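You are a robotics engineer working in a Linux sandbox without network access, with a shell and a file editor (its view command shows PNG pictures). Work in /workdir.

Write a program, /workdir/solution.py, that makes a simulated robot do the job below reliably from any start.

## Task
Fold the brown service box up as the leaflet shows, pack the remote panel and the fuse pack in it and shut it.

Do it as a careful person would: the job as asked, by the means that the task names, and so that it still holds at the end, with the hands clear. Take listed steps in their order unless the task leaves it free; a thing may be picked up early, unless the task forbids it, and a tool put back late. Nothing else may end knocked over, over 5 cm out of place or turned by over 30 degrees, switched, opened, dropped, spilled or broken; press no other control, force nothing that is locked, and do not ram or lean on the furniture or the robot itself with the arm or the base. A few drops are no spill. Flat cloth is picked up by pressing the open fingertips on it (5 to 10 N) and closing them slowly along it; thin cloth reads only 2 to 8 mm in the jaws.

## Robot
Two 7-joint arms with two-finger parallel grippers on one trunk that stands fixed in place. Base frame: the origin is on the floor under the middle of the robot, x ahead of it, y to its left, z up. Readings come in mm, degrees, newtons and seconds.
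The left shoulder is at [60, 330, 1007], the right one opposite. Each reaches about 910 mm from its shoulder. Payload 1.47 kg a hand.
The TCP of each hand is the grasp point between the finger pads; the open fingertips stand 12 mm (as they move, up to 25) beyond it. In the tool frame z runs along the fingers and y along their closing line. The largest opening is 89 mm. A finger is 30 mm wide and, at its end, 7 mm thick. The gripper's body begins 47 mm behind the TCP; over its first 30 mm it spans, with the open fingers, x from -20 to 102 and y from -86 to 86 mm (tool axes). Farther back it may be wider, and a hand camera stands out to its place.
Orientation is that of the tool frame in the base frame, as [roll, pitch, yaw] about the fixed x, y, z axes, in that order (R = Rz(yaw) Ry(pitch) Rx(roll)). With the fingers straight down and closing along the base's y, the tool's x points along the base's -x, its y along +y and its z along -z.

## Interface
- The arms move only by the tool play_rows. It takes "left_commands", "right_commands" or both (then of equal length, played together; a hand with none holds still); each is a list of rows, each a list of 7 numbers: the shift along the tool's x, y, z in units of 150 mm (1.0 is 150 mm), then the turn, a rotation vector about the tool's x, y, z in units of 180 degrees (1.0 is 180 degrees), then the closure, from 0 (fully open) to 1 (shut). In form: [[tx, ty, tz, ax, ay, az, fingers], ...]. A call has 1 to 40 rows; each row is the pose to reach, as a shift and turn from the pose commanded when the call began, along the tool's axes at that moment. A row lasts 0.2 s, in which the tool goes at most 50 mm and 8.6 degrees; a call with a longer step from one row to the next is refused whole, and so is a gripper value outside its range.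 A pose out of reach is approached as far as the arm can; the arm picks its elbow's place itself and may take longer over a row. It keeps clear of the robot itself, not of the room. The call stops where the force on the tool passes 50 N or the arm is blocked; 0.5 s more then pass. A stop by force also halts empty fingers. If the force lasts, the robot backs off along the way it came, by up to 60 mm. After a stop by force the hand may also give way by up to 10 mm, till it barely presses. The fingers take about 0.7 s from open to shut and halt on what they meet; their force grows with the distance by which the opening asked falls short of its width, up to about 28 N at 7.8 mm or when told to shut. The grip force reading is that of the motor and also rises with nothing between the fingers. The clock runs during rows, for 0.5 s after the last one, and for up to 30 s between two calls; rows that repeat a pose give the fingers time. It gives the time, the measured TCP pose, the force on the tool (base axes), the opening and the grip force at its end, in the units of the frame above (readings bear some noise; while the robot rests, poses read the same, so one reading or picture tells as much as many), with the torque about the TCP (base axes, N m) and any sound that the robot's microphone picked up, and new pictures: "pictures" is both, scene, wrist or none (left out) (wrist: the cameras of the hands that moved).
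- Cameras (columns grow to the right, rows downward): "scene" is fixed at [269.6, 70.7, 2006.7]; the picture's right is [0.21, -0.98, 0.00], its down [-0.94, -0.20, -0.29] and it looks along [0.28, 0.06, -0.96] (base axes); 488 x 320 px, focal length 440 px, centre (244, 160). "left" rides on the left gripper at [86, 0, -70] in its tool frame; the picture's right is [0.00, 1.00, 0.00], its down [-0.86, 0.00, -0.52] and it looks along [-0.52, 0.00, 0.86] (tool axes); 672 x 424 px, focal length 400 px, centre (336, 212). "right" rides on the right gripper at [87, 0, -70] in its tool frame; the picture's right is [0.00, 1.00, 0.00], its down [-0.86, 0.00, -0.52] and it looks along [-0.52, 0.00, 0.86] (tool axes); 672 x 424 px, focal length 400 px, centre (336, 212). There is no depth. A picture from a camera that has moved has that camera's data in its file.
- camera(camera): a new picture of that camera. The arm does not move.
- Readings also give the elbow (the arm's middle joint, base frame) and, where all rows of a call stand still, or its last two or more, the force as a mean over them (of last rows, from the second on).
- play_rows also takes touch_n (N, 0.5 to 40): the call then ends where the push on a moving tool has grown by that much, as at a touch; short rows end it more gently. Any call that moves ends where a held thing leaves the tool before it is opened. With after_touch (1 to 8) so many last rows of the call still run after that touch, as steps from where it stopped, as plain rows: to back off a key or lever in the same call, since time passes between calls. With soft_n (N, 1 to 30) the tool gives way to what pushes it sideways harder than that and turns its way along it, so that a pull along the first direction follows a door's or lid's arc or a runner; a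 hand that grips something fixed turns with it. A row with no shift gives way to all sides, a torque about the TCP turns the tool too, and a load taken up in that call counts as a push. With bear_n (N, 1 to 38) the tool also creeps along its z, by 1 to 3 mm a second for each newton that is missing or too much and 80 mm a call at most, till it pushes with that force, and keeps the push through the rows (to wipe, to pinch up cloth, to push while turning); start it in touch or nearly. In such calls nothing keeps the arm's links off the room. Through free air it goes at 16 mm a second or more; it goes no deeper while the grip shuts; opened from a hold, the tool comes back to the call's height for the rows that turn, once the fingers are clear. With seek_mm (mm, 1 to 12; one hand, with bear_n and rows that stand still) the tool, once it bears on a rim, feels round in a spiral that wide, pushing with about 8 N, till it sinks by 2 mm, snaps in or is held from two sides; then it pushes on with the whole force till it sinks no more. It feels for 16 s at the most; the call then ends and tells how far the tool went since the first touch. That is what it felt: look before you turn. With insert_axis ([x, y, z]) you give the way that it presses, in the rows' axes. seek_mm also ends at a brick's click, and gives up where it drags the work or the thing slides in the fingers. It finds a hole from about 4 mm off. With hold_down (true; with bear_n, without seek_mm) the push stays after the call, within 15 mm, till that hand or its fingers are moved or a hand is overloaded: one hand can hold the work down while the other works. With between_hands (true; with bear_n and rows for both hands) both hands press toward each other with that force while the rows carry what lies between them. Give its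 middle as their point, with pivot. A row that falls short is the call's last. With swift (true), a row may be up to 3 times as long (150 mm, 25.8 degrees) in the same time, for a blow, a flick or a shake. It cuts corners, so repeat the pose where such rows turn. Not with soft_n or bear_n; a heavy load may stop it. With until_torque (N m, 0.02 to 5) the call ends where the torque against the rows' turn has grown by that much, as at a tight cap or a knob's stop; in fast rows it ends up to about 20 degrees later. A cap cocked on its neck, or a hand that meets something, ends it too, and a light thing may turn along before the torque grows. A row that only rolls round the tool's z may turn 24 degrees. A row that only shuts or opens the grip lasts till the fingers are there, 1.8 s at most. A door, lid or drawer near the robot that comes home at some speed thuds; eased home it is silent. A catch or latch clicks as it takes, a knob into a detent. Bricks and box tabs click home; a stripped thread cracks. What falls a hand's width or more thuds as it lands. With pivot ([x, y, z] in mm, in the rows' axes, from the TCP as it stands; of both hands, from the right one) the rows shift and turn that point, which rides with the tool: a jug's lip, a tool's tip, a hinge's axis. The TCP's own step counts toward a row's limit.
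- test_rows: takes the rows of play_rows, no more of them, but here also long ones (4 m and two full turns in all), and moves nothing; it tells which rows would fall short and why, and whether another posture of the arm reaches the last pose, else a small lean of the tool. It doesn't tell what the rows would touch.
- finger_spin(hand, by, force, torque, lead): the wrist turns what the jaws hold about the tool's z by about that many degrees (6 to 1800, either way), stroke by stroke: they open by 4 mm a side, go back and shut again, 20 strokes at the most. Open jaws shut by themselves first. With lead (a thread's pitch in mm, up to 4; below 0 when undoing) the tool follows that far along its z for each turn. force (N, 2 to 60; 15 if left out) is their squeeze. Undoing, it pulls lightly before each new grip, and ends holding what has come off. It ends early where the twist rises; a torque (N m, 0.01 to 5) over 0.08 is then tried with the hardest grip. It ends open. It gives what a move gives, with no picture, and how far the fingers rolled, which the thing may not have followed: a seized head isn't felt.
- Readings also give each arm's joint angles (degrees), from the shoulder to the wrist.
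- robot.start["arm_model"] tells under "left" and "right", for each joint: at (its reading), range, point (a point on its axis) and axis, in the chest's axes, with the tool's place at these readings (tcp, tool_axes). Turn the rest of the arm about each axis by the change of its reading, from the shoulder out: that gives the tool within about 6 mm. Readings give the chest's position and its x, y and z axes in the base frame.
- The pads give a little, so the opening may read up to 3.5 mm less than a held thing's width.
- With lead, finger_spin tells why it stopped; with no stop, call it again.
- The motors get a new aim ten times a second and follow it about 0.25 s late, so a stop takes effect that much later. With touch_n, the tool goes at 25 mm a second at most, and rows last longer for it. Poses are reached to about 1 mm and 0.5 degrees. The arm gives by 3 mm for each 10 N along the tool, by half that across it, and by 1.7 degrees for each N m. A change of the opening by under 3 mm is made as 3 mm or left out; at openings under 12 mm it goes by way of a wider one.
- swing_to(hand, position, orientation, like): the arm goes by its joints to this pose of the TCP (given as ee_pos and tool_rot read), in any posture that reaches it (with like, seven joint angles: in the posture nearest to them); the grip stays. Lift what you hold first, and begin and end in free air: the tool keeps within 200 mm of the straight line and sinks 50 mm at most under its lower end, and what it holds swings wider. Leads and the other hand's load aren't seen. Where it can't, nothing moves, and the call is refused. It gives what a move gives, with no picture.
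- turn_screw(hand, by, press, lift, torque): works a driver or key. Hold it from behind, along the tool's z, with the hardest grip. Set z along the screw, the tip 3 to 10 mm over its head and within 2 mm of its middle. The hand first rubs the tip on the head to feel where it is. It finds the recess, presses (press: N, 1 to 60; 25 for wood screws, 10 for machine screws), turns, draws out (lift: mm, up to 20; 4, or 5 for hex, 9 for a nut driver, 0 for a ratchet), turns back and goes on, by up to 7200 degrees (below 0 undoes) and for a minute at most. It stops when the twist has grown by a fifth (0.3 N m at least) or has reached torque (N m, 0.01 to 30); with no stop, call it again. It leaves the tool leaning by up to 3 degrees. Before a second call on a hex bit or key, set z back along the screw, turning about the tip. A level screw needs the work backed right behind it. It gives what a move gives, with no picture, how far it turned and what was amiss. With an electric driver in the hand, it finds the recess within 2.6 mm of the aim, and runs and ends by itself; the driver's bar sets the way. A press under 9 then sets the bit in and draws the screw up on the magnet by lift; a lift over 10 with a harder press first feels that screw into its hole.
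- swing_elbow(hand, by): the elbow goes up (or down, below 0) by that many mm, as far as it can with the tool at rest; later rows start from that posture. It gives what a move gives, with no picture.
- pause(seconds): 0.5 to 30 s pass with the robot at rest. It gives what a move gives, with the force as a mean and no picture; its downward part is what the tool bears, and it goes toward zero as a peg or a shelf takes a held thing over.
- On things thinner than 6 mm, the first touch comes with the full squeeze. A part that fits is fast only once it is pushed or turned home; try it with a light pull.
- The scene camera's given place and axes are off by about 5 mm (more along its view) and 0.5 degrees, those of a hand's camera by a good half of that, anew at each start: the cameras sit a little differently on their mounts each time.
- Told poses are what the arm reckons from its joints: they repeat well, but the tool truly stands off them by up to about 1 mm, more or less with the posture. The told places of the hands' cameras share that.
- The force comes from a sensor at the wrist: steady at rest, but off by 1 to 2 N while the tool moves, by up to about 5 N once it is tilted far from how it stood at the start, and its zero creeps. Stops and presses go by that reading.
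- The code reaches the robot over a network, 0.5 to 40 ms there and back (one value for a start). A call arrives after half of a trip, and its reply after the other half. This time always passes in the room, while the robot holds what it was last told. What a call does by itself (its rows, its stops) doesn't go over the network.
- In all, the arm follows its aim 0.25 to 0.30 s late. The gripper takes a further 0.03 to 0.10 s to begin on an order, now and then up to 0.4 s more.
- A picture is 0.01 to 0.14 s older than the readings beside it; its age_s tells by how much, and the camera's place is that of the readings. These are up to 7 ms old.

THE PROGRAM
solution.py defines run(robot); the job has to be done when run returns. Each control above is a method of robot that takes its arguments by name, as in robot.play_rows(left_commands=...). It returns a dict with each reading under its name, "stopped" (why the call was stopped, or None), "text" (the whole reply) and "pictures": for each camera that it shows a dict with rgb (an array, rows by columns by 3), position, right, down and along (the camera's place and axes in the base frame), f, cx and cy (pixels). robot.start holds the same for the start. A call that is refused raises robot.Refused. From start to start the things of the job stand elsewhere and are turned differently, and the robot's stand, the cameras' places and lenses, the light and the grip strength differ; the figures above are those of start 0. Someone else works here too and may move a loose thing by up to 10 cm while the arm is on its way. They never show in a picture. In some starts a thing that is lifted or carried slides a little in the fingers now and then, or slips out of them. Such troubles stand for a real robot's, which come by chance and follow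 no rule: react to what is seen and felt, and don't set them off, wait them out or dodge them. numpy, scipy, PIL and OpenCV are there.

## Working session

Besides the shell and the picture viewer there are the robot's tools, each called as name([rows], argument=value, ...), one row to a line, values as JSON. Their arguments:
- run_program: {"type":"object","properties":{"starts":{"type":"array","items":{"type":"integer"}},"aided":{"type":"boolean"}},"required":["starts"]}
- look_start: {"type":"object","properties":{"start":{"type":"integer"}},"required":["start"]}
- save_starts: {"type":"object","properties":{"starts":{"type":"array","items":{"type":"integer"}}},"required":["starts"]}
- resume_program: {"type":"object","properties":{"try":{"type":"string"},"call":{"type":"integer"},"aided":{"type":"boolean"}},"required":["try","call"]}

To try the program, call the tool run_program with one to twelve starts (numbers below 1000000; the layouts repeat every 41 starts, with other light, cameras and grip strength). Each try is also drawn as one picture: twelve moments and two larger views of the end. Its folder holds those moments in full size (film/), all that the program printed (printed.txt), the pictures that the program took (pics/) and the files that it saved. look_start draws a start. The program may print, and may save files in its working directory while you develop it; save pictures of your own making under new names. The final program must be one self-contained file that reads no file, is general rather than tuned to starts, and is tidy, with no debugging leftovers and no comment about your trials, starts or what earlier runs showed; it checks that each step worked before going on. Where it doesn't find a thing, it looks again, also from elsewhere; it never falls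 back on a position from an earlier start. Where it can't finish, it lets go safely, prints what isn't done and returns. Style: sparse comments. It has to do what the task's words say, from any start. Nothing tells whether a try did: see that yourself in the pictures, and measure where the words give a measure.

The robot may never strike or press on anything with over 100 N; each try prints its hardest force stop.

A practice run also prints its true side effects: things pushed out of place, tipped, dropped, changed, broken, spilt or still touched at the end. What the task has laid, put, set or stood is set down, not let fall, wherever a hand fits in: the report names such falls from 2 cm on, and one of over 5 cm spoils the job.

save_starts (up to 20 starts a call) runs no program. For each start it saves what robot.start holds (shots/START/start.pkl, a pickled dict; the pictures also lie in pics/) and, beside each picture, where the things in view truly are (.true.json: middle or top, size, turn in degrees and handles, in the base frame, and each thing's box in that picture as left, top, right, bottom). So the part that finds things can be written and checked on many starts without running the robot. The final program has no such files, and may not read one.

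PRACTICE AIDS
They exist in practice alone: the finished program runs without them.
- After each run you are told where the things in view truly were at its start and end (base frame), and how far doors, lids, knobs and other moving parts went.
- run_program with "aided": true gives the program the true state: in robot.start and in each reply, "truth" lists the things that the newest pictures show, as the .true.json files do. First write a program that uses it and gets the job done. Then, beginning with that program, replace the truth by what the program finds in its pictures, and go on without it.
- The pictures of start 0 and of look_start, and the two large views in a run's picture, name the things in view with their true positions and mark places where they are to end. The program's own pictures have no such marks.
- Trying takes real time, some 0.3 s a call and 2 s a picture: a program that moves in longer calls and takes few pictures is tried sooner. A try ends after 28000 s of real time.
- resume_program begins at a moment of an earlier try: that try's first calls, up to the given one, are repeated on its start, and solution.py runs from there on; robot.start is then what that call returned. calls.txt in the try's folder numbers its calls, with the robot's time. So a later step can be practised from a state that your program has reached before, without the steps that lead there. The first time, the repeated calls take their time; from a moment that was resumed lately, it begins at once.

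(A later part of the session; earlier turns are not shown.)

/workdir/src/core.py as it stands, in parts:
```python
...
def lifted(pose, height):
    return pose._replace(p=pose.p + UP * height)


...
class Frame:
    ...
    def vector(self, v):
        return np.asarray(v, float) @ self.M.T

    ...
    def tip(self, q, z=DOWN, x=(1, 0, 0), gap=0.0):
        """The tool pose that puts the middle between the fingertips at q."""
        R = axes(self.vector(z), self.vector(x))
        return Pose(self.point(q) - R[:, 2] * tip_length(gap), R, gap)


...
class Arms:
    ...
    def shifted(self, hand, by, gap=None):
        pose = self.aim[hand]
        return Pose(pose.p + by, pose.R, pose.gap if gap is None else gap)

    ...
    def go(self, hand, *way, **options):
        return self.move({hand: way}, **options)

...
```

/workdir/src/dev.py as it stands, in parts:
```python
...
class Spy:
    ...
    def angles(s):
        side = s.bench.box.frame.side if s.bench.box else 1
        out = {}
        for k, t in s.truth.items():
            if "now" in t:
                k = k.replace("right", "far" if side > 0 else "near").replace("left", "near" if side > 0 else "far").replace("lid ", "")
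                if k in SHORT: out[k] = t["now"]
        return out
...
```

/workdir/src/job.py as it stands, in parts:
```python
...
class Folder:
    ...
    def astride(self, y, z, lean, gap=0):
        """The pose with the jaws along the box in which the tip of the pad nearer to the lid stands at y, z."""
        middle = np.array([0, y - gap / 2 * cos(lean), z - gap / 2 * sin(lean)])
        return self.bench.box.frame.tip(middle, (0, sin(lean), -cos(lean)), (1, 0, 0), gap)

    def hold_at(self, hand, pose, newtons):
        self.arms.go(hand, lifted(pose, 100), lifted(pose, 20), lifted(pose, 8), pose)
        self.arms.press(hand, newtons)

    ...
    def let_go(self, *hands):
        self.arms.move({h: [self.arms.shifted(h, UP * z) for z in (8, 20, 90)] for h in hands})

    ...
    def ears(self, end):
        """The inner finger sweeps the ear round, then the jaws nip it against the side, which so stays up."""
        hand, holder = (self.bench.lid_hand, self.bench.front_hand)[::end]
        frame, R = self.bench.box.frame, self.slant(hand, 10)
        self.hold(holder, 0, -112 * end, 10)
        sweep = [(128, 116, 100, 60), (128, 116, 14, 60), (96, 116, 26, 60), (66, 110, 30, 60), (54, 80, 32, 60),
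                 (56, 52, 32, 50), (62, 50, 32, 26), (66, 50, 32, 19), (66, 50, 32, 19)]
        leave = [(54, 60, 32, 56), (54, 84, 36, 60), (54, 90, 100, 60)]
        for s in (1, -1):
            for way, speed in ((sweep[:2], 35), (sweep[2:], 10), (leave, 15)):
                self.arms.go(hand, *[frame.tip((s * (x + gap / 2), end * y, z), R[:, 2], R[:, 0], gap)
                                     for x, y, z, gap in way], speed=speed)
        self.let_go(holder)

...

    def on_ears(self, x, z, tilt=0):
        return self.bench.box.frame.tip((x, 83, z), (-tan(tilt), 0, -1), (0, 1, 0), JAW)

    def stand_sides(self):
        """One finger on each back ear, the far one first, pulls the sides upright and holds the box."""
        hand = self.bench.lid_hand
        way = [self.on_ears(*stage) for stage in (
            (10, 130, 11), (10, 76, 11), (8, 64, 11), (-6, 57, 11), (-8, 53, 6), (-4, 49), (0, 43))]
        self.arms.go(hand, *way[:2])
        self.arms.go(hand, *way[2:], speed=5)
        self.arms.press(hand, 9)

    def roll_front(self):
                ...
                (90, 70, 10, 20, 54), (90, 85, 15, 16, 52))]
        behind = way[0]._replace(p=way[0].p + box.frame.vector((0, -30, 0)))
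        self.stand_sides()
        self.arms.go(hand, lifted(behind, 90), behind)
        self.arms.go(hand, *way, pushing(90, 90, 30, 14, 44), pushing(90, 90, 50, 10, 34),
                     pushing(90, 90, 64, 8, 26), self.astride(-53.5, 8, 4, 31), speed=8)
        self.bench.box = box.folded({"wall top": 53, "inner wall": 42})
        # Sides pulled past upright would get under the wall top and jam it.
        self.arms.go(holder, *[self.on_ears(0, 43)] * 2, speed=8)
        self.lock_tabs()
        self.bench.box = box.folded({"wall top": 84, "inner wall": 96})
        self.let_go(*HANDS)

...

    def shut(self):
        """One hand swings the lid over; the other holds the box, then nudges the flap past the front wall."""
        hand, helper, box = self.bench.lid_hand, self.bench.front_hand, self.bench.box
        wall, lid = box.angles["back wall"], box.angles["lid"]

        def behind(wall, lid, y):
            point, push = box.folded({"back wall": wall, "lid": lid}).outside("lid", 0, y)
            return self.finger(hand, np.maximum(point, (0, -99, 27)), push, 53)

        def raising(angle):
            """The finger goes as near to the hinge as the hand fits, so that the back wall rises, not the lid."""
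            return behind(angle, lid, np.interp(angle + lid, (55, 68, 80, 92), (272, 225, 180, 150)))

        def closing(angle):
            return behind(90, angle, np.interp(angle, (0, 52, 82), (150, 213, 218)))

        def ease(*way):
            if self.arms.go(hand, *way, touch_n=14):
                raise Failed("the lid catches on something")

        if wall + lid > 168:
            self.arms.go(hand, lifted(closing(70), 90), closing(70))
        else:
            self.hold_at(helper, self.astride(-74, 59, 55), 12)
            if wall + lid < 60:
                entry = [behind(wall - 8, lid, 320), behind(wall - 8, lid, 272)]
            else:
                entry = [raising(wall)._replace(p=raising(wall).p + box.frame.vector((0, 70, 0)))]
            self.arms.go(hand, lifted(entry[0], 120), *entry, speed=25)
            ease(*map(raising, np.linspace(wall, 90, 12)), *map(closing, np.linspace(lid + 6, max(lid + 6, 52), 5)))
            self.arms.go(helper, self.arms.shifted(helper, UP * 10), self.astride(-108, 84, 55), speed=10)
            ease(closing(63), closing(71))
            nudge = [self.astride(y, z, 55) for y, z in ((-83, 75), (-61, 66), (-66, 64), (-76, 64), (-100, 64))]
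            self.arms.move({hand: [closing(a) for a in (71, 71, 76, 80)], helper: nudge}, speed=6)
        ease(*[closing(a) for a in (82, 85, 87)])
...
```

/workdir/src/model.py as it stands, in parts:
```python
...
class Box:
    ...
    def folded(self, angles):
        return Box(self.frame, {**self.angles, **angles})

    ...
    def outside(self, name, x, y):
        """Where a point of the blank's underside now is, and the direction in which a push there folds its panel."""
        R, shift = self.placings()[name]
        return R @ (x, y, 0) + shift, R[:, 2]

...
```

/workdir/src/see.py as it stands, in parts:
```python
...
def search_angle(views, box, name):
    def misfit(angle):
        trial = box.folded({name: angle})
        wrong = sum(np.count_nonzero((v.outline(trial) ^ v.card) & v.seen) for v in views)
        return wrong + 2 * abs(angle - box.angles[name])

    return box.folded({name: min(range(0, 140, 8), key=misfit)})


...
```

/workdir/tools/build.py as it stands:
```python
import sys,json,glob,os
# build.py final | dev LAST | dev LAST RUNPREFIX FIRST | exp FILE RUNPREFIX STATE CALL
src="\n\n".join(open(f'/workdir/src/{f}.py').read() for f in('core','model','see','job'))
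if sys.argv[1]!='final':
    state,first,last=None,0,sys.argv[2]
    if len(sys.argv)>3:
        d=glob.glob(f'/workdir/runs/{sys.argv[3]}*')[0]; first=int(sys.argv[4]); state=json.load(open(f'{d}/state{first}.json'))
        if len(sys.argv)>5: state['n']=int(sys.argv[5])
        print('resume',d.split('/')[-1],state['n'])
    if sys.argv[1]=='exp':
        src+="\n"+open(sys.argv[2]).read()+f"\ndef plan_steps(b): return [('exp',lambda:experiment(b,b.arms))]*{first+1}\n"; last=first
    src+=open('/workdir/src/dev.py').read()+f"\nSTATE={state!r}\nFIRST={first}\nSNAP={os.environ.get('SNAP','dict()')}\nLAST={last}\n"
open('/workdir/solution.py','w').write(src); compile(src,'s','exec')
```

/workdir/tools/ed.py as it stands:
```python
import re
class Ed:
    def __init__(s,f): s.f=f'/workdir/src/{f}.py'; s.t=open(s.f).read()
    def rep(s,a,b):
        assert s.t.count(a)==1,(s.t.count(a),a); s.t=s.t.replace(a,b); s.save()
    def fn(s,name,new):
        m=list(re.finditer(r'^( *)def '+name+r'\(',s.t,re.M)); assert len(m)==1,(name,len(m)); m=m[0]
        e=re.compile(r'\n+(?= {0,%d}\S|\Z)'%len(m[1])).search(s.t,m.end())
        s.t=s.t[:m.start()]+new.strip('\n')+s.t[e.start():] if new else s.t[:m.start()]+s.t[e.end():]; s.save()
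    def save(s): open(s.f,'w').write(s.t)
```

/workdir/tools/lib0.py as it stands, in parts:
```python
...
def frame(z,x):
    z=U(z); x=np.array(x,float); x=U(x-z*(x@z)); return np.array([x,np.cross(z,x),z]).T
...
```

View /tmp/m.png

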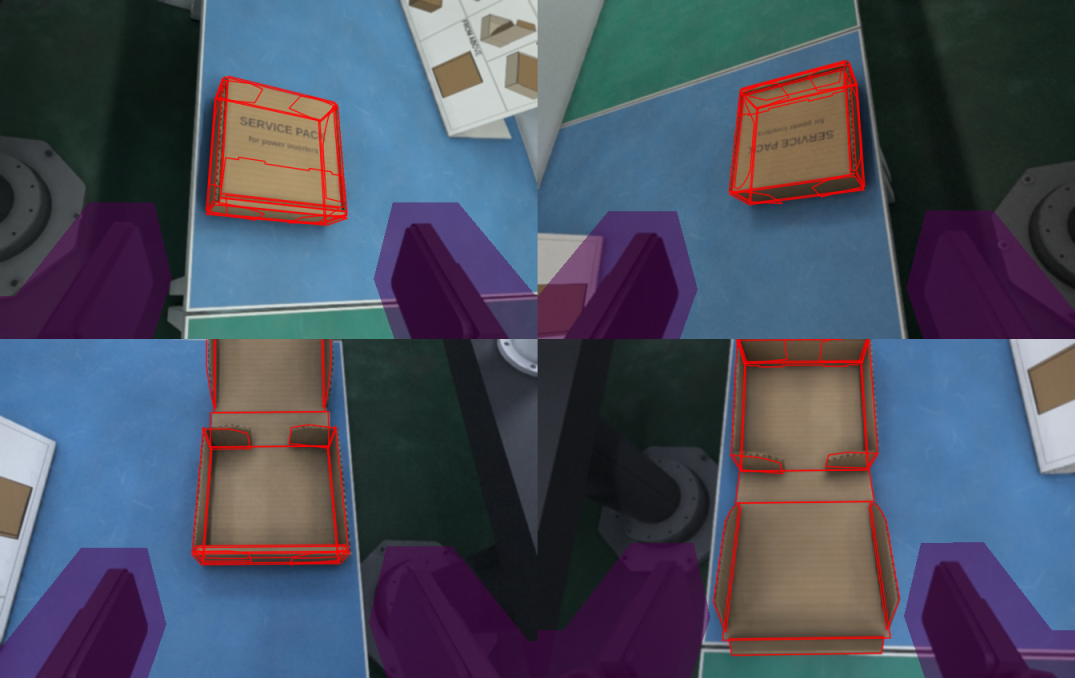

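```bash
cd /workdir/tools && python3 - <<'E'
from ed import Ed
j=Ed('job')
j.rep("dict.fromkeys(locked, 89.5)","dict.fromkeys(locked, 88.5)")
j.rep('{"lid": (86, 104), "back wall": upright}','{"lid": (84, 104), "back wall": upright}')
E
cd ..; python3 tools/dry.py | cut -c1-60;  python3 tools/plan.py 2>&1 | awk '{printf "%s:%s/%s ", $1,$2,$10}'; python3 tools/build.py dev 99
```

```text
490 184 calls 370 s  step:reach/hands/table 0:500/375/412 1:
325 198 calls 410 s  step:reach/hands/table 0:500/375/359 1:
0:ok/6 1:ok/4 2:ok/4 3:ok/4 4:ok/4 5:ok/4 6:ok/4 7:ok/3 8:ok/3 9:ok/6 10:ok/3 11:ok/5 12:ok/4 13:ok/3 14:ok/3 15:ok/4 16:ok/3 17:ok/4 18:ok/4 19:ok/3 20:ok/3 21:ok/4 22:ok/3 23:ok/4 24:ok/3 25:ok/3 26:ok/3 27:ok/3 28:ok/4 29:no/ 30:ok/5 31:ok/3 32:ok/3 33:ok/3 34:ok/3 35:ok/3 36:ok/2 37:no/ 38:ok/3 39:ok/4 40:ok/5 
```

run_program(starts=[66,70,54,50,49], aided=true)

```text
start 66: the program ran to its end; ended at 773 s after 314 calls; force stops 0; side effects: none; picture: runs/054_start66/film.png
truly, at the start (base frame, mm): brown service box middle [481.0, 146.0, 741.0], turned 159.0 degrees; remote panel middle [399.0, -289.0, 751.0], turned 166.0 degrees; brown service box inside top [481.0, 145.0, 743.0], turned 159.0 degrees; fuse pack middle [593.0, -302.0, 752.0], turned -133.0 degrees; brown service box lid flap middle [371.0, -137.0, 741.0], turned to 0.0 degrees (shut 90.0, open 0.0); brown service box left lid wing middle [494.0, -84.0, 741.0], turned to 0.0 degrees (shut 90.0, open 0.0); brown service box lid middle [406.0, -47.0, 741.0], turned to 0.0 degrees (shut 90.0, open 0.0); brown service box right side middle [382.0, 185.0, 741.0], turned to 0.0 degrees (shut 90.0, open 0.0); brown service box back wall middle [443.0, 47.0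, 741.0], turned to -0.0 degrees (shut 90.0, open 0.0); brown service box right back ear middle [344.0, 86.0, 741.0], turned to 0.0 degrees (shut 90.0, open 0.0); brown service box front wall middle [520.0, 245.0, 741.0], turned to -0.0 degrees (shut 90.0, open 0.0); brown service box left side middle [580.0, 108.0, 741.0], turned to -0.0 degrees (shut 90.0, open 0.0); brown service box right front ear middle [421.0, 285.0, 741.0], turned to -0.0 degrees (shut 90.0, open 0.0); brown service box wall top middle [530.0, 271.0, 741.0], turned to -0.0 degrees (shut 90.0, open 0.0); brown service box left back ear middle [542.0, 9.0, 741.0], turned to 0.0 degrees (shut 90.0, open 0.0); brown service box right lid wing middle [316.0, -15.0, 741.0], turned to 0.0 degrees (shut 90.0, open 0.0)
truly, at the end (base frame, mm): brown service box wall top middle [471.0, 16.0, 791.0], turned to 80.9 degrees (shut 90.0, open 0.0); brown service box front wall middle [471.0, 19.0, 766.0], turned to 89.5 degrees (shut 90.0, open 0.0); brown service box inner wall middle [471.0, 12.0, 767.0], turned to 98.1 degrees (shut 90.0, open 0.0); brown service box lid flap middle [471.0, 8.0, 764.0], turned to 87.6 degrees (shut 90.0, open 0.0); brown service box left side middle [553.0, -63.0, 766.0], turned to 89.5 degrees (shut 90.0, open 0.0); brown service box left lid wing middle [549.0, -65.0, 768.0], turned to 87.9 degrees (shut 90.0, open 0.0); brown service box back wall middle [471.0, -144.0, 766.0], turned to 89.9 degrees (shut 90.0, open 0.0); box leaflet middle [819.0, 159.0, 873.0], turned -91.0 degrees; brown service box lid middle [471.0, -68.0, 787.0], turned to 92.6 degrees (shut 90.0, open 0.0); brown service box right side middle [389.0, -63.0, 766.0], turned to 89.5 degrees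 (shut 90.0, open 0.0)
truly, parts that move: brown service box lid flap turns from 90 (shut) to 0 (open) degrees: 0 at the start, 0 to 125.4 on the way, 87.6 at the end; brown service box left lid wing turns from 90 (shut) to 0 (open) degrees: 0 at the start, 0 to 167 on the way, 87.9 at the end; brown service box lid turns from 90 (shut) to 0 (open) degrees: 0 at the start, -2.7 to 92.6 on the way, 92.6 at the end; brown service box right side turns from 90 (shut) to 0 (open) degrees: 0 at the start, -2.9 to 135.9 on the way, 89.5 at the end; brown service box back wall turns from 90 (shut) to 0 (open) degrees: -0 at the start, -0.2 to 90.5 on the way, 89.9 at the end; brown service box right back ear turns from 90 (shut) to 0 (open) degrees: 0 at the start, -2.5 to 160.8 on the way, 90 at the end; brown service box front wall turns from 90 (shut) to 0 (open) degrees: -0 at the start, -0 to 90.5 on the way, 89.5 at the end; brown service box left side turns from 90 (shut) to 0 (open) degrees: -0 at the start, -0 to 132.6 on the way, 89.5 at the end

start 70: the program ran to its end; ended at 721 s after 314 calls; force stops 0; side effects: none; picture: runs/054_start70/film.png
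truly, at the start (base frame, mm): brown service box middle [587.0, 89.0, 741.0], turned -171.0 degrees; remote panel middle [529.0, -275.0, 751.0], turned 102.0 degrees; brown service box inside top [588.0, 88.0, 743.0], turned -171.0 degrees; fuse pack middle [875.0, -278.0, 752.0], turned -43.0 degrees; brown service box right lid wing middle [527.0, -134.0, 741.0], turned to 0.0 degrees (shut 90.0, open 0.0); brown service box lid flap middle [637.0, -210.0, 741.0], turned to 0.0 degrees (shut 90.0, open 0.0); brown service box right side middle [483.0, 72.0, 741.0], turned to -0.0 degrees (shut 90.0, open 0.0); brown service box lid middle [621.0, -115.0, 741.0], turned to 0.0 degrees (shut 90.0, open 0.0); brown service box right front ear middle [465.0, 178.0, 741.0], turned to -0.0 degrees (shut 90.0, open 0.0); brown service box right back ear middle [500.0, -32.0, 741.0], turned to 0.0 degrees (shut 90.0, open 0.0); brown service box front wall middle [570.0, 194.0, 741.0], turned to -0.0 degrees (shut 90.0, open 0.0); brown service box back wall middle [605.0, -16.0, 741.0], turned to -0.0 degrees (shut 90.0, open 0.0); brown service box wall top middle [565.0, 222.0, 741.0], turned to -0.0 degrees (shut 90.0, open 0.0); brown service box inner wall middle [561.0, 249.0, 741.0], turned to 0.0 degrees (shut 90.0, open 0.0); brown service box left lid wing middle [717.0, -103.0, 741.0], turned to 0.0 degrees (shut 90.0, open 0.0)
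truly, at the end (base frame, mm): brown service box wall top middle [526.0, 90.0, 791.0], turned to 79.1 degrees (shut 90.0, open 0.0); brown service box front wall middle [527.0, 93.0, 766.0], turned to 89.5 degrees (shut 90.0, open 0.0); brown service box inner wall middle [526.0, 86.0, 768.0], turned to 99.9 degrees (shut 90.0, open 0.0); brown service box lid flap middle [526.0, 82.0, 764.0], turned to 86.6 degrees (shut 90.0, open 0.0); brown service box right back ear middle [461.0, -63.0, 766.0], turned to 89.7 degrees (shut 90.0, open 0.0); brown service box right side middle [439.0, 17.0, 766.0], turned to 89.5 degrees (shut 90.0, open 0.0); brown service box right lid wing middle [443.0, 14.0, 768.0], turned to 87.9 degrees (shut 90.0, open 0.0); brown service box lid middle [521.0, 6.0, 787.0], turned to 93.4 degrees (shut 90.0, open 0.0); brown service box back wall middle [515.0, -70.0, 766.0], turned to 89.0 degrees (shut 90.0, open 0.0); brown service box left side middle [602.0, 6.0, 766.0], turned to 89.5 degrees (shut 90.0, open 0.0)
truly, parts that move: brown service box right lid wing turns from 90 (shut) to 0 (open) degrees: 0 at the start, 0 to 167.1 on the way, 87.9 at the end; brown service box lid flap turns from 90 (shut) to 0 (open) degrees: 0 at the start, -0.1 to 125 on the way, 86.6 at the end; brown service box right side turns from 90 (shut) to 0 (open) degrees: -0 at the start, -2.5 to 134.9 on the way, 89.5 at the end; brown service box lid turns from 90 (shut) to 0 (open) degrees: 0 at the start, 0 to 93.4 on the way, 93.4 at the end; brown service box right front ear turns from 90 (shut) to 0 (open) degrees: -0 at the start, -1.3 to 164.1 on the way, 89.6 at the end; brown service box right back ear turns from 90 (shut) to 0 (open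) degrees: 0 at the start, -1.3 to 159.8 on the way, 89.7 at the end; brown service box front wall turns from 90 (shut) to 0 (open) degrees: -0 at the start, -0 to 90.5 on the way, 89.5 at the end; brown service box back wall turns from 90 (shut) to 0 (open) degrees: -0 at the start, -0.3 to 90.6 on the way, 89 at the end
FAILED shut the lid the lid stands at 125 degrees

start 54: the program ran to its end; ended at 735 s after 313 calls; force stops 0; side effects: none; picture: runs/054_start54/film.png
truly, at the start (base frame, mm): brown service box middle [578.0, 218.0, 741.0], turned 157.0 degrees; remote panel middle [819.0, -68.0, 751.0], turned -108.0 degrees; brown service box inside top [578.0, 216.0, 743.0], turned 157.0 degrees; fuse pack middle [643.0, -58.0, 752.0], turned -35.0 degrees; brown service box lid flap middle [460.0, -62.0, 741.0], turned to 0.0 degrees (shut 90.0, open 0.0); brown service box lid middle [497.0, 27.0, 741.0], turned to -0.0 degrees (shut 90.0, open 0.0); brown service box right side middle [480.0, 260.0, 741.0], turned to 0.0 degrees (shut 90.0, open 0.0); brown service box left lid wing middle [584.0, -13.0, 741.0], turned to 0.0 degrees (shut 90.0, open 0.0); brown service box right front ear middle [523.0, 358.0, 741.0], turned to -0.0 degrees (shut 90.0, open 0.0); brown service box right lid wing middle [408.0, 62.0, 741.0], turned to 0.0 degrees (shut 90.0, open 0.0); brown service box right back ear middle [439.0, 162.0, 741.0], turned to 0.0 degrees (shut 90.0, open 0.0); brown service box front wall middle [620.0, 316.0, 741.0], turned to -0.0 degrees (shut 90.0, open 0.0); brown service box wall top middle [631.0, 342.0, 741.0], turned to -0.0 degrees (shut 90.0, open 0.0); brown service box inner wall middle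 [641.0, 367.0, 741.0], turned to 0.0 degrees (shut 90.0, open 0.0); brown service box back wall middle [537.0, 120.0, 741.0], turned to -0.0 degrees (shut 90.0, open 0.0); brown service box left back ear middle [634.0, 79.0, 741.0], turned to 0.0 degrees (shut 90.0, open 0.0)
truly, at the end (base frame, mm): brown service box middle [529.0, 106.0, 741.0], turned -172.0 degrees; remote panel middle [562.0, 109.0, 754.0], turned 8.0 degrees; brown service box inside top [530.0, 104.0, 743.0], turned -172.0 degrees; fuse pack middle [493.0, 97.0, 755.0], turned 7.0 degrees; brown service box lid flap middle [558.0, -104.0, 889.0], turned to 63.3 degrees (shut 90.0, open 0.0); brown service box right lid wing middle [473.0, -66.0, 824.0], turned to 83.2 degrees (shut 90.0, open 0.0); brown service box lid middle [553.0, -68.0, 810.0], turned to 45.8 degrees (shut 90.0, open 0.0); brown service box wall top middle [519.0, 183.0, 791.0], turned to 82.3 degrees (shut 90.0, open 0.0); brown service box left lid wing middle [629.0, -45.0, 824.0], turned to 85.4 degrees (shut 90.0, open 0.0); brown service box front wall middle [518.0, 187.0, 766.0], turned to 89.5 degrees (shut 90.0, open 0.0); brown service box inner wall middle [519.0, 180.0, 767.0], turned to 96.8 degrees (shut 90.0, open 0.0); brown service box right side middle [448.0, 95.0, 766.0], turned to 88.8 degrees (shut 90.0, open 0.0); brown service box right back ear middle [486.0, 18.0, 767.0], turned to 83.8 degrees (shut 90.0, open 0.0); brown service box back wall middle [544.0, 1.0, 745.0], turned to 7.8 degrees (shut 90.0, open 0.0); brown service box left back ear middle [594.0, 32.0, 767.0], turned to 83.8 degrees (shut 90.0, open 0.0); brown service box left side middle [611.0, 117.0, 766.0], turned to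 88.8 degrees (shut 90.0, open 0.0)
truly, parts that move: brown service box lid flap turns from 90 (shut) to 0 (open) degrees: 0 at the start, 0 to 124.8 on the way, 63.3 at the end; brown service box lid turns from 90 (shut) to 0 (open) degrees: -0 at the start, -0 to 89.4 on the way, 45.8 at the end; brown service box right side turns from 90 (shut) to 0 (open) degrees: 0 at the start, -2.7 to 135.2 on the way, 88.8 at the end; brown service box left lid wing turns from 90 (shut) to 0 (open) degrees: 0 at the start, 0 to 165.5 on the way, 85.4 at the end; brown service box right front ear turns from 90 (shut) to 0 (open) degrees: -0 at the start, -1.4 to 159.4 on the way, 89.6 at the end; brown service box right lid wing turns from 90 (shut) to 0 (open) degrees: 0 at the start, 0 to 165.6 on the way, 83.2 at the end; brown service box right back ear turns from 90 (shut) to 0 (open) degrees: 0 at the start, -1.4 to 160.2 on the way, 83.8 at the end; brown service box front wall turns from 90 (shut) to 0 (open) degrees: -0 at the start, -0 to 90.5 on the way, 89.5 at the end
FAILED shut the lid the lid catches on something

start 50: the program ran to its end; ended at 796 s after 304 calls; force stops 0; side effects: none; picture: runs/054_start50/film.png
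truly, at the start (base frame, mm): brown service box middle [636.0, 322.0, 741.0], turned -173.0 degrees; remote panel middle [482.0, -133.0, 751.0], turned 160.0 degrees; brown service box inside top [636.0, 321.0, 743.0], turned -173.0 degrees; fuse pack middle [615.0, -83.0, 752.0], turned -35.0 degrees; brown service box right back ear middle [543.0, 205.0, 741.0], turned to 0.0 degrees (shut 90.0, open 0.0); brown service box right side middle [530.0, 310.0, 741.0], turned to -0.0 degrees (shut 90.0, open 0.0); brown service box right lid wing middle [564.0, 102.0, 741.0], turned to 0.0 degrees (shut 90.0, open 0.0); brown service box right front ear middle [518.0, 417.0, 741.0], turned to -0.0 degrees (shut 90.0, open 0.0); brown service box back wall middle [648.0, 217.0, 741.0], turned to -0.0 degrees (shut 90.0, open 0.0); brown service box lid flap middle [670.0, 21.0, 741.0], turned to 0.0 degrees (shut 90.0, open 0.0); brown service box lid middle [659.0, 116.0, 741.0], turned to 0.0 degrees (shut 90.0, open 0.0); brown service box front wall middle [624.0, 428.0, 741.0], turned to -0.0 degrees (shut 90.0, open 0.0); brown service box wall top middle [620.0, 456.0, 741.0], turned to -0.0 degrees (shut 90.0, open 0.0); brown service box inner wall middle [617.0, 483.0, 741.0], turned to 0.0 degrees (shut 90.0, open 0.0)
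truly, at the end (base frame, mm): brown service box inside top [518.0, -20.0, 743.0], turned -173.0 degrees; brown service box wall top middle [509.0, 60.0, 791.0], turned to 81.6 degrees (shut 90.0, open 0.0); brown service box front wall middle [509.0, 63.0, 766.0], turned to 89.5 degrees (shut 90.0, open 0.0); brown service box inner wall middle [509.0, 56.0, 767.0], turned to 97.5 degrees (shut 90.0, open 0.0); brown service box lid flap middle [510.0, 53.0, 764.0], turned to 88.0 degrees (shut 90.0, open 0.0); brown service box right side middle [437.0, -27.0, 766.0], turned to 89.5 degrees (shut 90.0, open 0.0); brown service box right lid wing middle [441.0, -29.0, 768.0], turned to 87.9 degrees (shut 90.0, open 0.0); brown service box lid middle [519.0, -23.0, 787.0], turned to 92.2 degrees (shut 90.0, open 0.0); brown service box back wall middle [528.0, -99.0, 766.0], turned to 90.2 degrees (shut 90.0, open 0.0); brown service box left side middle [599.0, -8.0, 766.0], turned to 89.8 degrees (shut 90.0, open 0.0)
truly, parts that move: brown service box right back ear turns from 90 (shut) to 0 (open) degrees: 0 at the start, -4.9 to 162 on the way, 90.5 at the end; brown service box right side turns from 90 (shut) to 0 (open) degrees: -0 at the start, -3.3 to 137.3 on the way, 89.5 at the end; brown service box right lid wing turns from 90 (shut) to 0 (open) degrees: 0 at the start, 0 to 163.4 on the way, 87.9 at the end; brown service box right front ear turns from 90 (shut) to 0 (open) degrees: -0 at the start, -4.9 to 163.1 on the way, 89.6 at the end; brown service box back wall turns from 90 (shut) to 0 (open) degrees: -0 at the start, -0.5 to 90.5 on the way, 90.2 at the end; brown service box lid flap turns from 90 (shut) to 0 (open) degrees: 0 at the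 start, -0.1 to 124.9 on the way, 88 at the end; brown service box lid turns from 90 (shut) to 0 (open) degrees: 0 at the start, -2.7 to 92.2 on the way, 92.2 at the end; brown service box front wall turns from 90 (shut) to 0 (open) degrees: -0 at the start, -0 to 90.5 on the way, 89.5 at the end

start 49: the program ran to its end; ended at 704 s after 304 calls; force stops 0; side effects: none; picture: runs/054_start49/film.png
truly, at the start (base frame, mm): brown service box middle [507.0, 157.0, 741.0], turned 137.0 degrees; remote panel middle [432.0, -261.0, 751.0], turned -55.0 degrees; brown service box inside top [505.0, 155.0, 743.0], turned 137.0 degrees; fuse pack middle [665.0, -299.0, 752.0], turned 110.0 degrees; brown service box back wall middle [434.0, 79.0, 741.0], turned to -0.0 degrees (shut 90.0, open 0.0); brown service box right back ear middle [357.0, 151.0, 741.0], turned to 0.0 degrees (shut 90.0, open 0.0); brown service box right side middle [429.0, 229.0, 741.0], turned to 0.0 degrees (shut 90.0, open 0.0); brown service box left back ear middle [512.0, 7.0, 741.0], turned to 0.0 degrees (shut 90.0, open 0.0); brown service box left side middle [584.0, 84.0, 741.0], turned to -0.0 degrees (shut 90.0, open 0.0); brown service box lid middle [366.0, 5.0, 741.0], turned to -0.0 degrees (shut 90.0, open 0.0); brown service box right lid wing middle [293.0, 67.0, 741.0], turned to 0.0 degrees (shut 90.0, open 0.0); brown service box front wall middle [579.0, 235.0, 741.0], turned to -0.0 degrees (shut 90.0, open 0.0); brown service box right front ear middle [502.0, 307.0, 741.0], turned to -0.0 degrees (shut 90.0, open 0.0); brown service box wall top middle [598.0, 255.0, 741.0], turned to -0.0 degrees (shut 90.0, open 0.0); brown service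 box left lid wing middle [434.0, -63.0, 741.0], turned to 0.0 degrees (shut 90.0, open 0.0); brown service box left front ear middle [657.0, 163.0, 741.0], turned to -0.0 degrees (shut 90.0, open 0.0)
truly, at the end (base frame, mm): brown service box wall top middle [483.0, 16.0, 791.0], turned to 80.8 degrees (shut 90.0, open 0.0); brown service box front wall middle [483.0, 19.0, 766.0], turned to 89.5 degrees (shut 90.0, open 0.0); brown service box inner wall middle [483.0, 12.0, 767.0], turned to 98.3 degrees (shut 90.0, open 0.0); brown service box lid flap middle [482.0, 8.0, 764.0], turned to 87.0 degrees (shut 90.0, open 0.0); brown service box left side middle [558.0, -69.0, 766.0], turned to 89.5 degrees (shut 90.0, open 0.0); brown service box left lid wing middle [554.0, -72.0, 768.0], turned to 87.9 degrees (shut 90.0, open 0.0); brown service box back wall middle [470.0, -144.0, 766.0], turned to 89.4 degrees (shut 90.0, open 0.0); brown service box lid middle [476.0, -68.0, 787.0], turned to 93.0 degrees (shut 90.0, open 0.0); box leaflet middle [876.0, 102.0, 873.0], turned -104.0 degrees; brown service box right side middle [395.0, -56.0, 766.0], turned to 89.5 degrees (shut 90.0, open 0.0)
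truly, parts that move: brown service box back wall turns from 90 (shut) to 0 (open) degrees: -0 at the start, -0.5 to 90.6 on the way, 89.4 at the end; brown service box right back ear turns from 90 (shut) to 0 (open) degrees: 0 at the start, -2 to 160.9 on the way, 89.8 at the end; brown service box right side turns from 90 (shut) to 0 (open) degrees: 0 at the start, -2.1 to 135.6 on the way, 89.5 at the end; brown service box left back ear turns from 90 (shut) to 0 (open) degrees: 0 at the start, 0 to 161.4 on the way, 89.8 at the end; brown service box left side turns from 90 (shut) to 0 (open) degrees: -0 at the start, -0 to 130 on the way, 89.5 at the end; brown service box lid turns from 90 (shut) to 0 (open) degrees: -0 at the start, -2.7 to 93 on the way, 93 at the end; brown service box right lid wing turns from 90 (shut) to 0 (open) degrees: 0 at the start, 0 to 164 on the way, 87.9 at the end; brown service box front wall turns from 90 (shut) to 0 (open) degrees: -0 at the start, -0 to 90.5 on the way, 89.5 at the end
FAILED shut the lid the lid stands at 125 degrees
```

```bash
cd /workdir && tools/sum 054
```

```text
054_start49 1:2set/2.0pick 3:4push 6:2looks,drag 10:3nip 13:2looks,drag 15:2set/2.0pick 16:4looks | FAIL@16 <run_path>.Failed: the lid stands at 125 degrees bw=88/89 lid=125/93 flap=59/87 Fw=97/88 Nw=82/88
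054_start50 1:2set/2.0pick 3:7push 10:4nip,LEFT THE TOOL 13:2looks,drag 15:2set/2.0pick | END bw=89/90 lid=87/92 flap=69/88 Fw=86/88 Nw=81/88
054_start54 1:2set/3.0pick,LEFT THE TOOL 3:3push 10:3nip,LEFT THE TOOL 13:2looks,drag 15:2set/3.0pick 16:4looks | FAIL@16 <run_path>.Failed: the lid catches on something bw=8/8 lid=46/46 flap=66/63 Fw=82/85 Nw=82/83
054_start66 1:2set/3.3pick 3:5push 6:2looks,drag 10:2looks,drag,3nip,LEFT THE TOOL 13:2looks,drag 15:2set/2.0pick | END bw=89/90 lid=94/93 flap=70/88 Fw=83/88 Nw=84/88
054_start70 1:2set/2.0pick 3:5push 10:3nip 13:2looks,drag 15:2set/2.0pick 16:4looks | FAIL@16 <run_path>.Failed: the lid stands at 125 degrees bw=87/89 lid=125/93 flap=58/87 Fw=81/88 Nw=96/88
```

```bash
cd /workdir; tools/lg 054_start54 14 14 | grep LOOK;  tools/lg 054_start54 16 16 | head -32 | cut -c1-150; echo; tools/lg 054_start50 16 16 | cut -c1-150
```

```text
  LOOK 219 True q=0.93 at 533.7 74.2 7.1 err 0.7 0.2 0.1  bw=15/4 flap=63/63 Fw=85/86 Nw=83/85
== 16 shut the lid (call 277)
280 shut r(-0 275 14) g0 
281 ease r(2 112 87) g0 F(-1 -3 0) lid=86 Nbe=84 bw=22 TOUCH@12
282 withdraw l(-3 -117 187) g0 
283 withdraw r(2 152 227) g0 lid=41 
  LOOK 285 True q=0.98 at 530.8 74.2 6.8 err -0.2 0.2 -0.2  bw=6/7 lid=43/41 flap=64/63 Fw=83/86 Nw=82/85
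289 shut r(-0 247 78) g0 
290 ease r(2 125 51) g0 F(-1 -3 0) lid=88 bw=16 Fbe=84 TOUCH@9
291 withdraw l(-2 -116 188) g0 lid=84 
292 withdraw r(2 165 192) g0 lid=44 bw=8 
  LOOK 294 True q=0.97 at 530.3 87.0 6.8 err 0.3 -0.0 -0.2  bw=7/8 lid=45/44 flap=65/63 Fw=82/86 Nw=82/85
298 shut r(1 242 85) g0 
299 ease r(3 124 52) g0 F(-1 -2 1) lid=89 bw=15 TOUCH@9
300 withdraw l(-3 -116 189) g0 lid=87 
301 withdraw r(2 164 192) g0 lid=45 bw=8 
  LOOK 303 True q=0.99 at 530.1 93.7 6.9 err 0.1 -0.3 -0.1  bw=7/8 lid=45/45 flap=65/63 Fw=82/86 Nw=82/84
307 shut r(-1 240 88) g0 
308 ease r(2 122 51) g0 F(-1 -2 0) lid=89 Nw=83 wt=82 bw=17 TOUCH@9
309 withdraw l(-3 -117 187) g0 lid=82 
310 withdraw r(2 162 191) g0 lid=46 bw=8 
  LOOK 312 True q=0.98 at 529.1 105.7 7.3 err 0.1 -0.3 -0.7  bw=8/8 lid=46/46 flap=66/63 Fw=82/85 Nw=82/83
Traceback (most recent call last):
  File "solution.py", line 1554, in run
    step()
    ~~~~^^
  File "solution.py", line 1059, in fold
    raise Failed(trouble or ", ".join(wrong))
<run_path>.Failed: the lid catches on something


== 16 shut the lid (call 283)
286 shut r(0 275 22) g0 
287 ease r(-1 9 113) g0 Nbe=90 Nw=87 bw=90 lid=51 Fbe=90 
288 shut l(-0 -108 83) g0 
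289 ease r(-0 -8 91) g0 lid=70 
290 shut l(-1 -101 63) g0 r(-0 -13 78) g0 bw=88 flap=94 lid=82 
291 ease r(-0 -14 68) g0 flap=90 lid=89 
292 shut r(0 -17 59) g0 F(-1 -1 3) bw=90 flap=88 lid=92 Fw=88 
293 shut r(0 -16 69) g0 
  LOOK 297 True q=0.98 at 518.5 -18.5 6.7 err 0.5 -0.5 -0.3  bw=88/90 lid=88/92 flap=69/88 Fw=85/88 Nw=81/88
```

```bash
cd /workdir && tools/lg 054_start54 11 14 | grep -E "bw=|lid=|==" | sed -E 's/ (Fbe|Nbe|Fs|Ns)=[0-9]+//g' | cut -c1-130
```

```text
== 11 raise the back wall (call 161)
167 hold_at r(-0 106 17) g0 F(-2 -1 3) lid=4 bw=6 tilt=10 
168 hold_at r(-0 106 15) g0 F(-4 -2 16) lid=0 bw=11 
169 raise_back l(-0 66 139) g0 F(2 4 1) lid=51 bw=26 tilt=77 
170 raise_back l(-1 -93 194) g0 lid=10 bw=5 tilt=5 
171 raise_back r(-1 223 211) g0 lid=13 tilt=0 
  LOOK 178 True q=0.85 at 471.0 69.4 6.8 err -0.0 0.4 -0.2  bw=14/4
== 12 fold the far wing in (call 179)
181 lay_lid r(116 246 26) g50 lid=11 
187 free_lid l(6 165 156) g0 lid=14 tilt=0 
  LOOK 189 True q=0.85 at 474.6 68.9 5.1 err 0.6 -0.1 0.1  bw=15/4 Fw=85/86
== 13 fold the near wing in (call 190)
  LOOK 196 True q=0.90 at 535.6 75.3 5.1 err 0.6 0.3 0.1  bw=15/4 Fw=85/86
199 lay_lid r(-116 245 25) g50 lid=12 
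201 lay_lid l(9 190 8) g0 F(-2 2 14) r(-89 246 24) g51 F(-6 -4 -4) lid=9 Nw=14 tilt=13 
205 free_lid l(3 165 153) g0 lid=14 tilt=0 
  LOOK 208 True q=0.93 at 533.7 73.9 7.0 err 0.7 -0.1 0.0  bw=15/4 Fw=85/86 Nw=84/85
== 14 fold the flap in (call 209)
213 lay_lid l(6 191 10) g0 F(-7 6 18) r(-1 308 13) g0 F(1 -5 0) flap=45 lid=11 tilt=12 
217 free_lid l(4 165 154) g0 lid=14 tilt=0 
  LOOK 219 True q=0.93 at 533.7 74.2 7.1 err 0.7 0.2 0.1  bw=15/4 flap=63/63 Fw=85/86 Nw=83/85
```

```bash
cd /workdir && tools/lg 054_start54 10 11 | sed -n '9,40p' | cut -c1-130; grep -h -A1 "hold_at" runs/05[04]*/log.txt | grep raise_back | sed -E 's/ (Fbe|Nbe|Fs|Ns)=[0-9]+//g; s/ q\([^)]*\)//' | cut -c1-100
```

```text
151 lock_tabs l(1 -74 9) g16 F(1 4 2) G6 Ns=89 wt=75 iw=96 Fs=89 
152 lock_tabs l(1 -78 9) g10 F(-1 2 2) G10 wt=71 iw=109 
153 lock_tabs l(1 -78 5) g10 G9 wt=80 iw=100 heard: click, click
154 lock_tabs l(-0 -79 67) g24 
155 lock_tabs l(1 -76 53) g0 
156 lock_tabs l(1 -75 52) g0 F(-3 1 14) Nfe=90 iw=98 
157 let_go l(-1 -78 135) g0 r(-1 84 132) g87 Fbe=78 
  LOOK 160 True q=0.98 at 471.0 67.6 6.5 err 0.0 -0.4 -0.5  fw=89/90 Fs=87/89 Ns=86/89
== 11 raise the back wall (call 161)
162 take r(-84 5 62) g44 
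163 take r(-84 5 20) g3 G19 
164 prop l(-1 -106 14) g0 r(-81 8 50) g3 G20 tilt=5 
165 prop l(-1 -76 14) g0 
166 release r(-82 9 167) g36 
167 hold_at r(-0 106 17) g0 F(-2 -1 3) lid=4 bw=6 tilt=10 
168 hold_at r(-0 106 15) g0 F(-4 -2 16) lid=0 bw=11 
169 raise_back l(-0 66 139) g0 F(2 4 1) lid=51 bw=26 Fbe=80 tilt=77 
170 raise_back l(-1 -93 194) g0 lid=10 bw=5 tilt=5 
171 raise_back r(-1 223 211) g0 lid=13 tilt=0 
172 lay_open l(-7 12 11) g0 
173 lay_open l(-7 12 10) g0 F(-3 2 18) 
174 lay_open r(-1 159 168) g0 
  LOOK 178 True q=0.85 at 471.0 69.4 6.8 err -0.0 0.4 -0.2  bw=14/4
185 raise_back l(-1 69 140) g0 bw=88 tilt=88 
212 raise_back r(0 68 140) g0 bw=87 tilt=87 
187 raise_back r(-1 69 140) g0 bw=88 wt=81 iw=98 tilt=88 
170 raise_back l(-0 68 139) g0 bw=88 tilt=88 
186 raise_back l(-0 68 139) g0 bw=88 tilt=88 
169 raise_back l(-0 66 139) g0 F(2 4 1) lid=51 bw=26 tilt=77 
196 raise_back l(-1 68 140) g0 bw=86 tilt=86 
178 raise_back l(0 67 139) g0 lid=4 bw=88 tilt=88 
```

```bash
cd /workdir; cd tools && python3 - <<'E'
from ed import Ed
j=Ed('job')
j.rep('''    def on_ears(self, x, z, tilt=0):
        return self.bench.box.frame.tip((x, 83, z),''','''    def on_ears(self, x, y, z, tilt=0):
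        return self.bench.box.frame.tip((x, y, z),''')
j.rep('''        way = [self.on_ears(*stage) for stage in (
            (10, 130, 11), (10, 76, 11), (8, 64, 11), (-6, 57, 11), (-8, 53, 6), (-4, 49), (0, 43))]''',
'''        way = [self.on_ears(*stage) for stage in ((10, 88, 130, 11), (10, 88, 76, 11), (8, 88, 64, 11),
                                                  (-6, 87, 57, 11), (-8, 86, 53, 6), (-4, 85, 49), (0, 82, 43))]''')
j.rep("self.on_ears(0, 43)","self.on_ears(0, 79, 43)")
j.rep("(62, 50, 32, 26), (66, 50, 32, 19), (66, 50, 32, 19)]","(62, 50, 32, 26), *[(66, 50, 32, 19)] * (9 if end > 0 else 2)]")
s=Ed('see')
s.rep('''    return box.folded({name: min(range(0, 140, 8), key=misfit)})''','''    return box.folded({name: min(np.linspace(0, 93 if name == "lid" else 136, 18), key=misfit)})''')
j.rep('''        if wall + lid > 168:
            self.arms.go(hand, lifted(closing(70), 90), closing(70))
        else:
            self.hold_at(helper, self.astride(-74, 59, 55), 12)
''','''        if wall + lid > 168:
            self.arms.go(hand, lifted(closing(70), 90), closing(70))
        else:
            self.hold_at(helper, self.astride(-74, 59, 55), 12)
            if lid > 25 and wall < 28:
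                return self.pry_back_wall()
''')
j.rep('''    def shut(self):''','''    def pry_back_wall(self):
        """For a lid that has bent before the back wall: the fingertips wedge in under the crease between them."""
        hand, box = self.bench.lid_hand, self.bench.box
        wall, lid = box.angles["back wall"], box.angles["lid"]

        def wedge(panel, y, wall, lid, back=0):
            point, _ = box.folded({"back wall": wall, "lid": lid}).outside(panel, 0, y)
            return box.frame.tip(np.maximum(point + (0, 3 + back, -4), (0, 0, 6)), (0, -1, -1), (1, 0, 0))

        upright = 90 - wall
        self.arms.go(hand, lifted(wedge("lid", 270, wall, lid, 50), 100), wedge("lid", 270, wall, lid, 50))
        self.arms.go(hand, *[wedge("lid", 270, wall, a) for a in np.linspace(lid, upright, 4)],
                     wedge("lid", 131, wall, upright), speed=20)
        arc = [wedge("back wall", 123, a, 0) for a in np.linspace(wall + 6, 90, 9)]
        self.arms.go(hand, *arc, *arc[-1:] * 3, touch_n=20)
        self.arms.go(hand, *[self.arms.shifted(hand, box.frame.vector(by)) for by in ((0, 90, 0), (0, 150, 150))],
                     speed=20)
        self.let_go(self.bench.front_hand)

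    def shut(self):''')
j.rep('''        def behind(wall, lid, y):
            point, push = box.folded({"back wall": wall, "lid": lid}).outside("lid", 0, y)''',
'''        def behind(wall, lid, y):
            point, push = box.folded({"back wall": wall, "lid": lid}).outside("lid" if y > 130 else "back wall", 0, y)''')
j.rep("np.interp(angle + lid, (55, 68, 80, 92), (272, 225, 180, 150))","np.interp(angle + lid, (55, 68, 80, 92, 100), (272, 225, 180, 150, 122))")
E
cd ..; python3 tools/build.py dev 16 054_start54 16
```

```text
resume 054_start54 277
```

resume_program(try="054_start54", call=277, aided=true)

```text
start 54: the program ran to its end; ended at 729 s after 37 calls; force stops 0; side effects: none; picture: runs/055_start54/film.png
truly, at the start (base frame, mm): brown service box middle [578.0, 218.0, 741.0], turned 157.0 degrees; remote panel middle [819.0, -68.0, 751.0], turned -108.0 degrees; brown service box inside top [578.0, 216.0, 743.0], turned 157.0 degrees; fuse pack middle [643.0, -58.0, 752.0], turned -35.0 degrees; brown service box lid flap middle [460.0, -62.0, 741.0], turned to 0.0 degrees (shut 90.0, open 0.0); brown service box lid middle [497.0, 27.0, 741.0], turned to -0.0 degrees (shut 90.0, open 0.0); brown service box right side middle [480.0, 260.0, 741.0], turned to 0.0 degrees (shut 90.0, open 0.0); brown service box left lid wing middle [584.0, -13.0, 741.0], turned to 0.0 degrees (shut 90.0, open 0.0); brown service box right front ear middle [523.0, 358.0, 741.0], turned to -0.0 degrees (shut 90.0, open 0.0); brown service box right lid wing middle [408.0, 62.0, 741.0], turned to 0.0 degrees (shut 90.0, open 0.0); brown service box right back ear middle [439.0, 162.0, 741.0], turned to 0.0 degrees (shut 90.0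, open 0.0); brown service box front wall middle [620.0, 316.0, 741.0], turned to -0.0 degrees (shut 90.0, open 0.0); brown service box wall top middle [631.0, 342.0, 741.0], turned to -0.0 degrees (shut 90.0, open 0.0); brown service box inner wall middle [641.0, 367.0, 741.0], turned to 0.0 degrees (shut 90.0, open 0.0); brown service box back wall middle [537.0, 120.0, 741.0], turned to -0.0 degrees (shut 90.0, open 0.0); brown service box left back ear middle [634.0, 79.0, 741.0], turned to 0.0 degrees (shut 90.0, open 0.0)
truly, at the end (base frame, mm): brown service box middle [532.0, 79.0, 741.0], turned -173.0 degrees; remote panel middle [564.0, 86.0, 754.0], turned 7.0 degrees; brown service box inside top [532.0, 78.0, 743.0], turned -173.0 degrees; fuse pack middle [495.0, 75.0, 755.0], turned 7.0 degrees; brown service box lid flap middle [547.0, -43.0, 934.0], turned to 62.9 degrees (shut 90.0, open 0.0); brown service box right lid wing middle [468.0, -42.0, 852.0], turned to 85.0 degrees (shut 90.0, open 0.0); brown service box lid middle [548.0, -50.0, 847.0], turned to 46.1 degrees (shut 90.0, open 0.0); brown service box wall top middle [522.0, 157.0, 791.0], turned to 81.9 degrees (shut 90.0, open 0.0); brown service box left lid wing middle [623.0, -22.0, 852.0], turned to 86.0 degrees (shut 90.0, open 0.0); brown service box front wall middle [522.0, 160.0, 766.0], turned to 89.5 degrees (shut 90.0, open 0.0); brown service box inner wall middle [522.0, 153.0, 767.0], turned to 97.2 degrees (shut 90.0, open 0.0); brown service box right back ear middle [488.0, -8.0, 766.0], turned to 84.3 degrees (shut 90.0, open 0.0); brown service box right side middle [450.0, 69.0, 766.0], turned to 88.9 degrees (shut 90.0, open 0.0); brown service box back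 wall middle [544.0, -21.0, 756.0], turned to 36.6 degrees (shut 90.0, open 0.0); brown service box left back ear middle [596.0, 6.0, 767.0], turned to 84.1 degrees (shut 90.0, open 0.0); brown service box left side middle [613.0, 89.0, 766.0], turned to 88.7 degrees (shut 90.0, open 0.0)
truly, parts that move: brown service box lid flap turns from 90 (shut) to 0 (open) degrees: 0 at the start, 0 to 124.8 on the way, 62.9 at the end; brown service box lid turns from 90 (shut) to 0 (open) degrees: -0 at the start, -0 to 86.3 on the way, 46.1 at the end; brown service box right side turns from 90 (shut) to 0 (open) degrees: 0 at the start, -2.7 to 135.2 on the way, 88.9 at the end; brown service box left lid wing turns from 90 (shut) to 0 (open) degrees: 0 at the start, 0 to 165.5 on the way, 86 at the end; brown service box right front ear turns from 90 (shut) to 0 (open) degrees: -0 at the start, -1.4 to 159.4 on the way, 89.6 at the end; brown service box right lid wing turns from 90 (shut) to 0 (open) degrees: 0 at the start, 0 to 165.6 on the way, 85 at the end; brown service box right back ear turns from 90 (shut) to 0 (open) degrees: 0 at the start, -1.4 to 160.2 on the way, 84.3 at the end; brown service box front wall turns from 90 (shut) to 0 (open) degrees: -0 at the start, -0 to 90.5 on the way, 89.5 at the end
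FAILED shut the lid the lid catches on something
```

```bash
cd /workdir && tools/lg 055 | head -50 | cut -c1-130
```

```text
== 16 shut the lid (call 277)
278 hold_at l(-0 -75 58) g0 flap=63 wt=81 Fw=86 Nw=85 lid=14 fw=90 iw=98 Ffe=90 Nfe=90 Fbe=81 Nbe=82 bw=4 Ns=89 Fs=89 
280 shut r(-0 275 15) g0 
281 ease r(1 111 88) g0 F(-1 -2 1) lid=86 Nbe=84 bw=21 TOUCH@12
282 withdraw l(-3 -117 187) g0 
283 withdraw r(2 151 228) g0 lid=41 
  LOOK 285 True q=0.98 at 530.9 74.7 6.9 err -0.1 0.7 -0.1  bw=5/7 lid=43/41 flap=64/63 Fw=83/86 Nw=82/85
289 pry_back_wall r(0 277 105) g0 
290 pry_back_wall r(1 137 6) g0 F(-1 -6 2) lid=71 bw=9 
291 pry_back_wall r(1 87 39) g0 F(0 -4 1) lid=52 Fbe=89 Nbe=89 bw=84 
292 pry_back_wall r(1 236 189) g0 lid=46 Fbe=84 Nbe=84 
  LOOK 295 True q=0.97 at 531.5 78.0 6.8 err -0.5 -0.0 -0.2  bw=37/36 lid=46/46 flap=59/63 Fw=82/86 Nw=78/85
299 shut r(1 206 64) g0 
300 ease r(1 120 28) g0 F(-0 -3 1) lid=50 Fbe=86 Nbe=86 bw=53 TOUCH@7
301 withdraw l(-2 -117 188) g0 
302 withdraw r(2 160 169) g0 lid=46 Fbe=84 Nbe=84 bw=37 
  LOOK 304 True q=0.98 at 531.2 78.2 6.7 err -0.8 -0.8 -0.3  bw=37/37 lid=46/46 flap=58/63 Fw=82/86 Nw=78/85
308 shut r(0 205 62) g0 
309 ease r(1 120 28) g0 F(-1 -4 1) lid=50 Fbe=86 Nbe=86 bw=53 TOUCH@7
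310 withdraw l(-2 -116 187) g0 
311 withdraw r(1 159 168) g0 lid=46 Fbe=84 Nbe=84 bw=37 
  LOOK 313 True q=0.98 at 531.2 79.2 6.7 err -0.8 0.2 -0.3  bw=37/37 lid=46/46 flap=59/63 Fw=83/86 Nw=78/85
Traceback (most recent call last):
  File "solution.py", line 1575, in run
    step()
    ~~~~^^
  File "solution.py", line 1059, in fold
    raise Failed(trouble or ", ".join(wrong))
<run_path>.Failed: the lid catches on something
```

```bash
cd /workdir && grep -E "^(281|300) " runs/055*/log.txt | cut -c1-420
```

```text
281 ease r(1 111 88) g0 F(-1 -2 1) lid=86 Nbe=84 bw=21 stopped in row 12 (right hand): the force on the tool changed by as much as was asked; the commanded pose now lies on the row's line, as far along as the tool got
300 ease r(1 120 28) g0 F(-0 -3 1) lid=50 Fbe=86 Nbe=86 bw=53 stopped in row 7 (right hand): the force on the tool changed by as much as was asked; the commanded pose now lies on the row's line, as far along as the tool got
```

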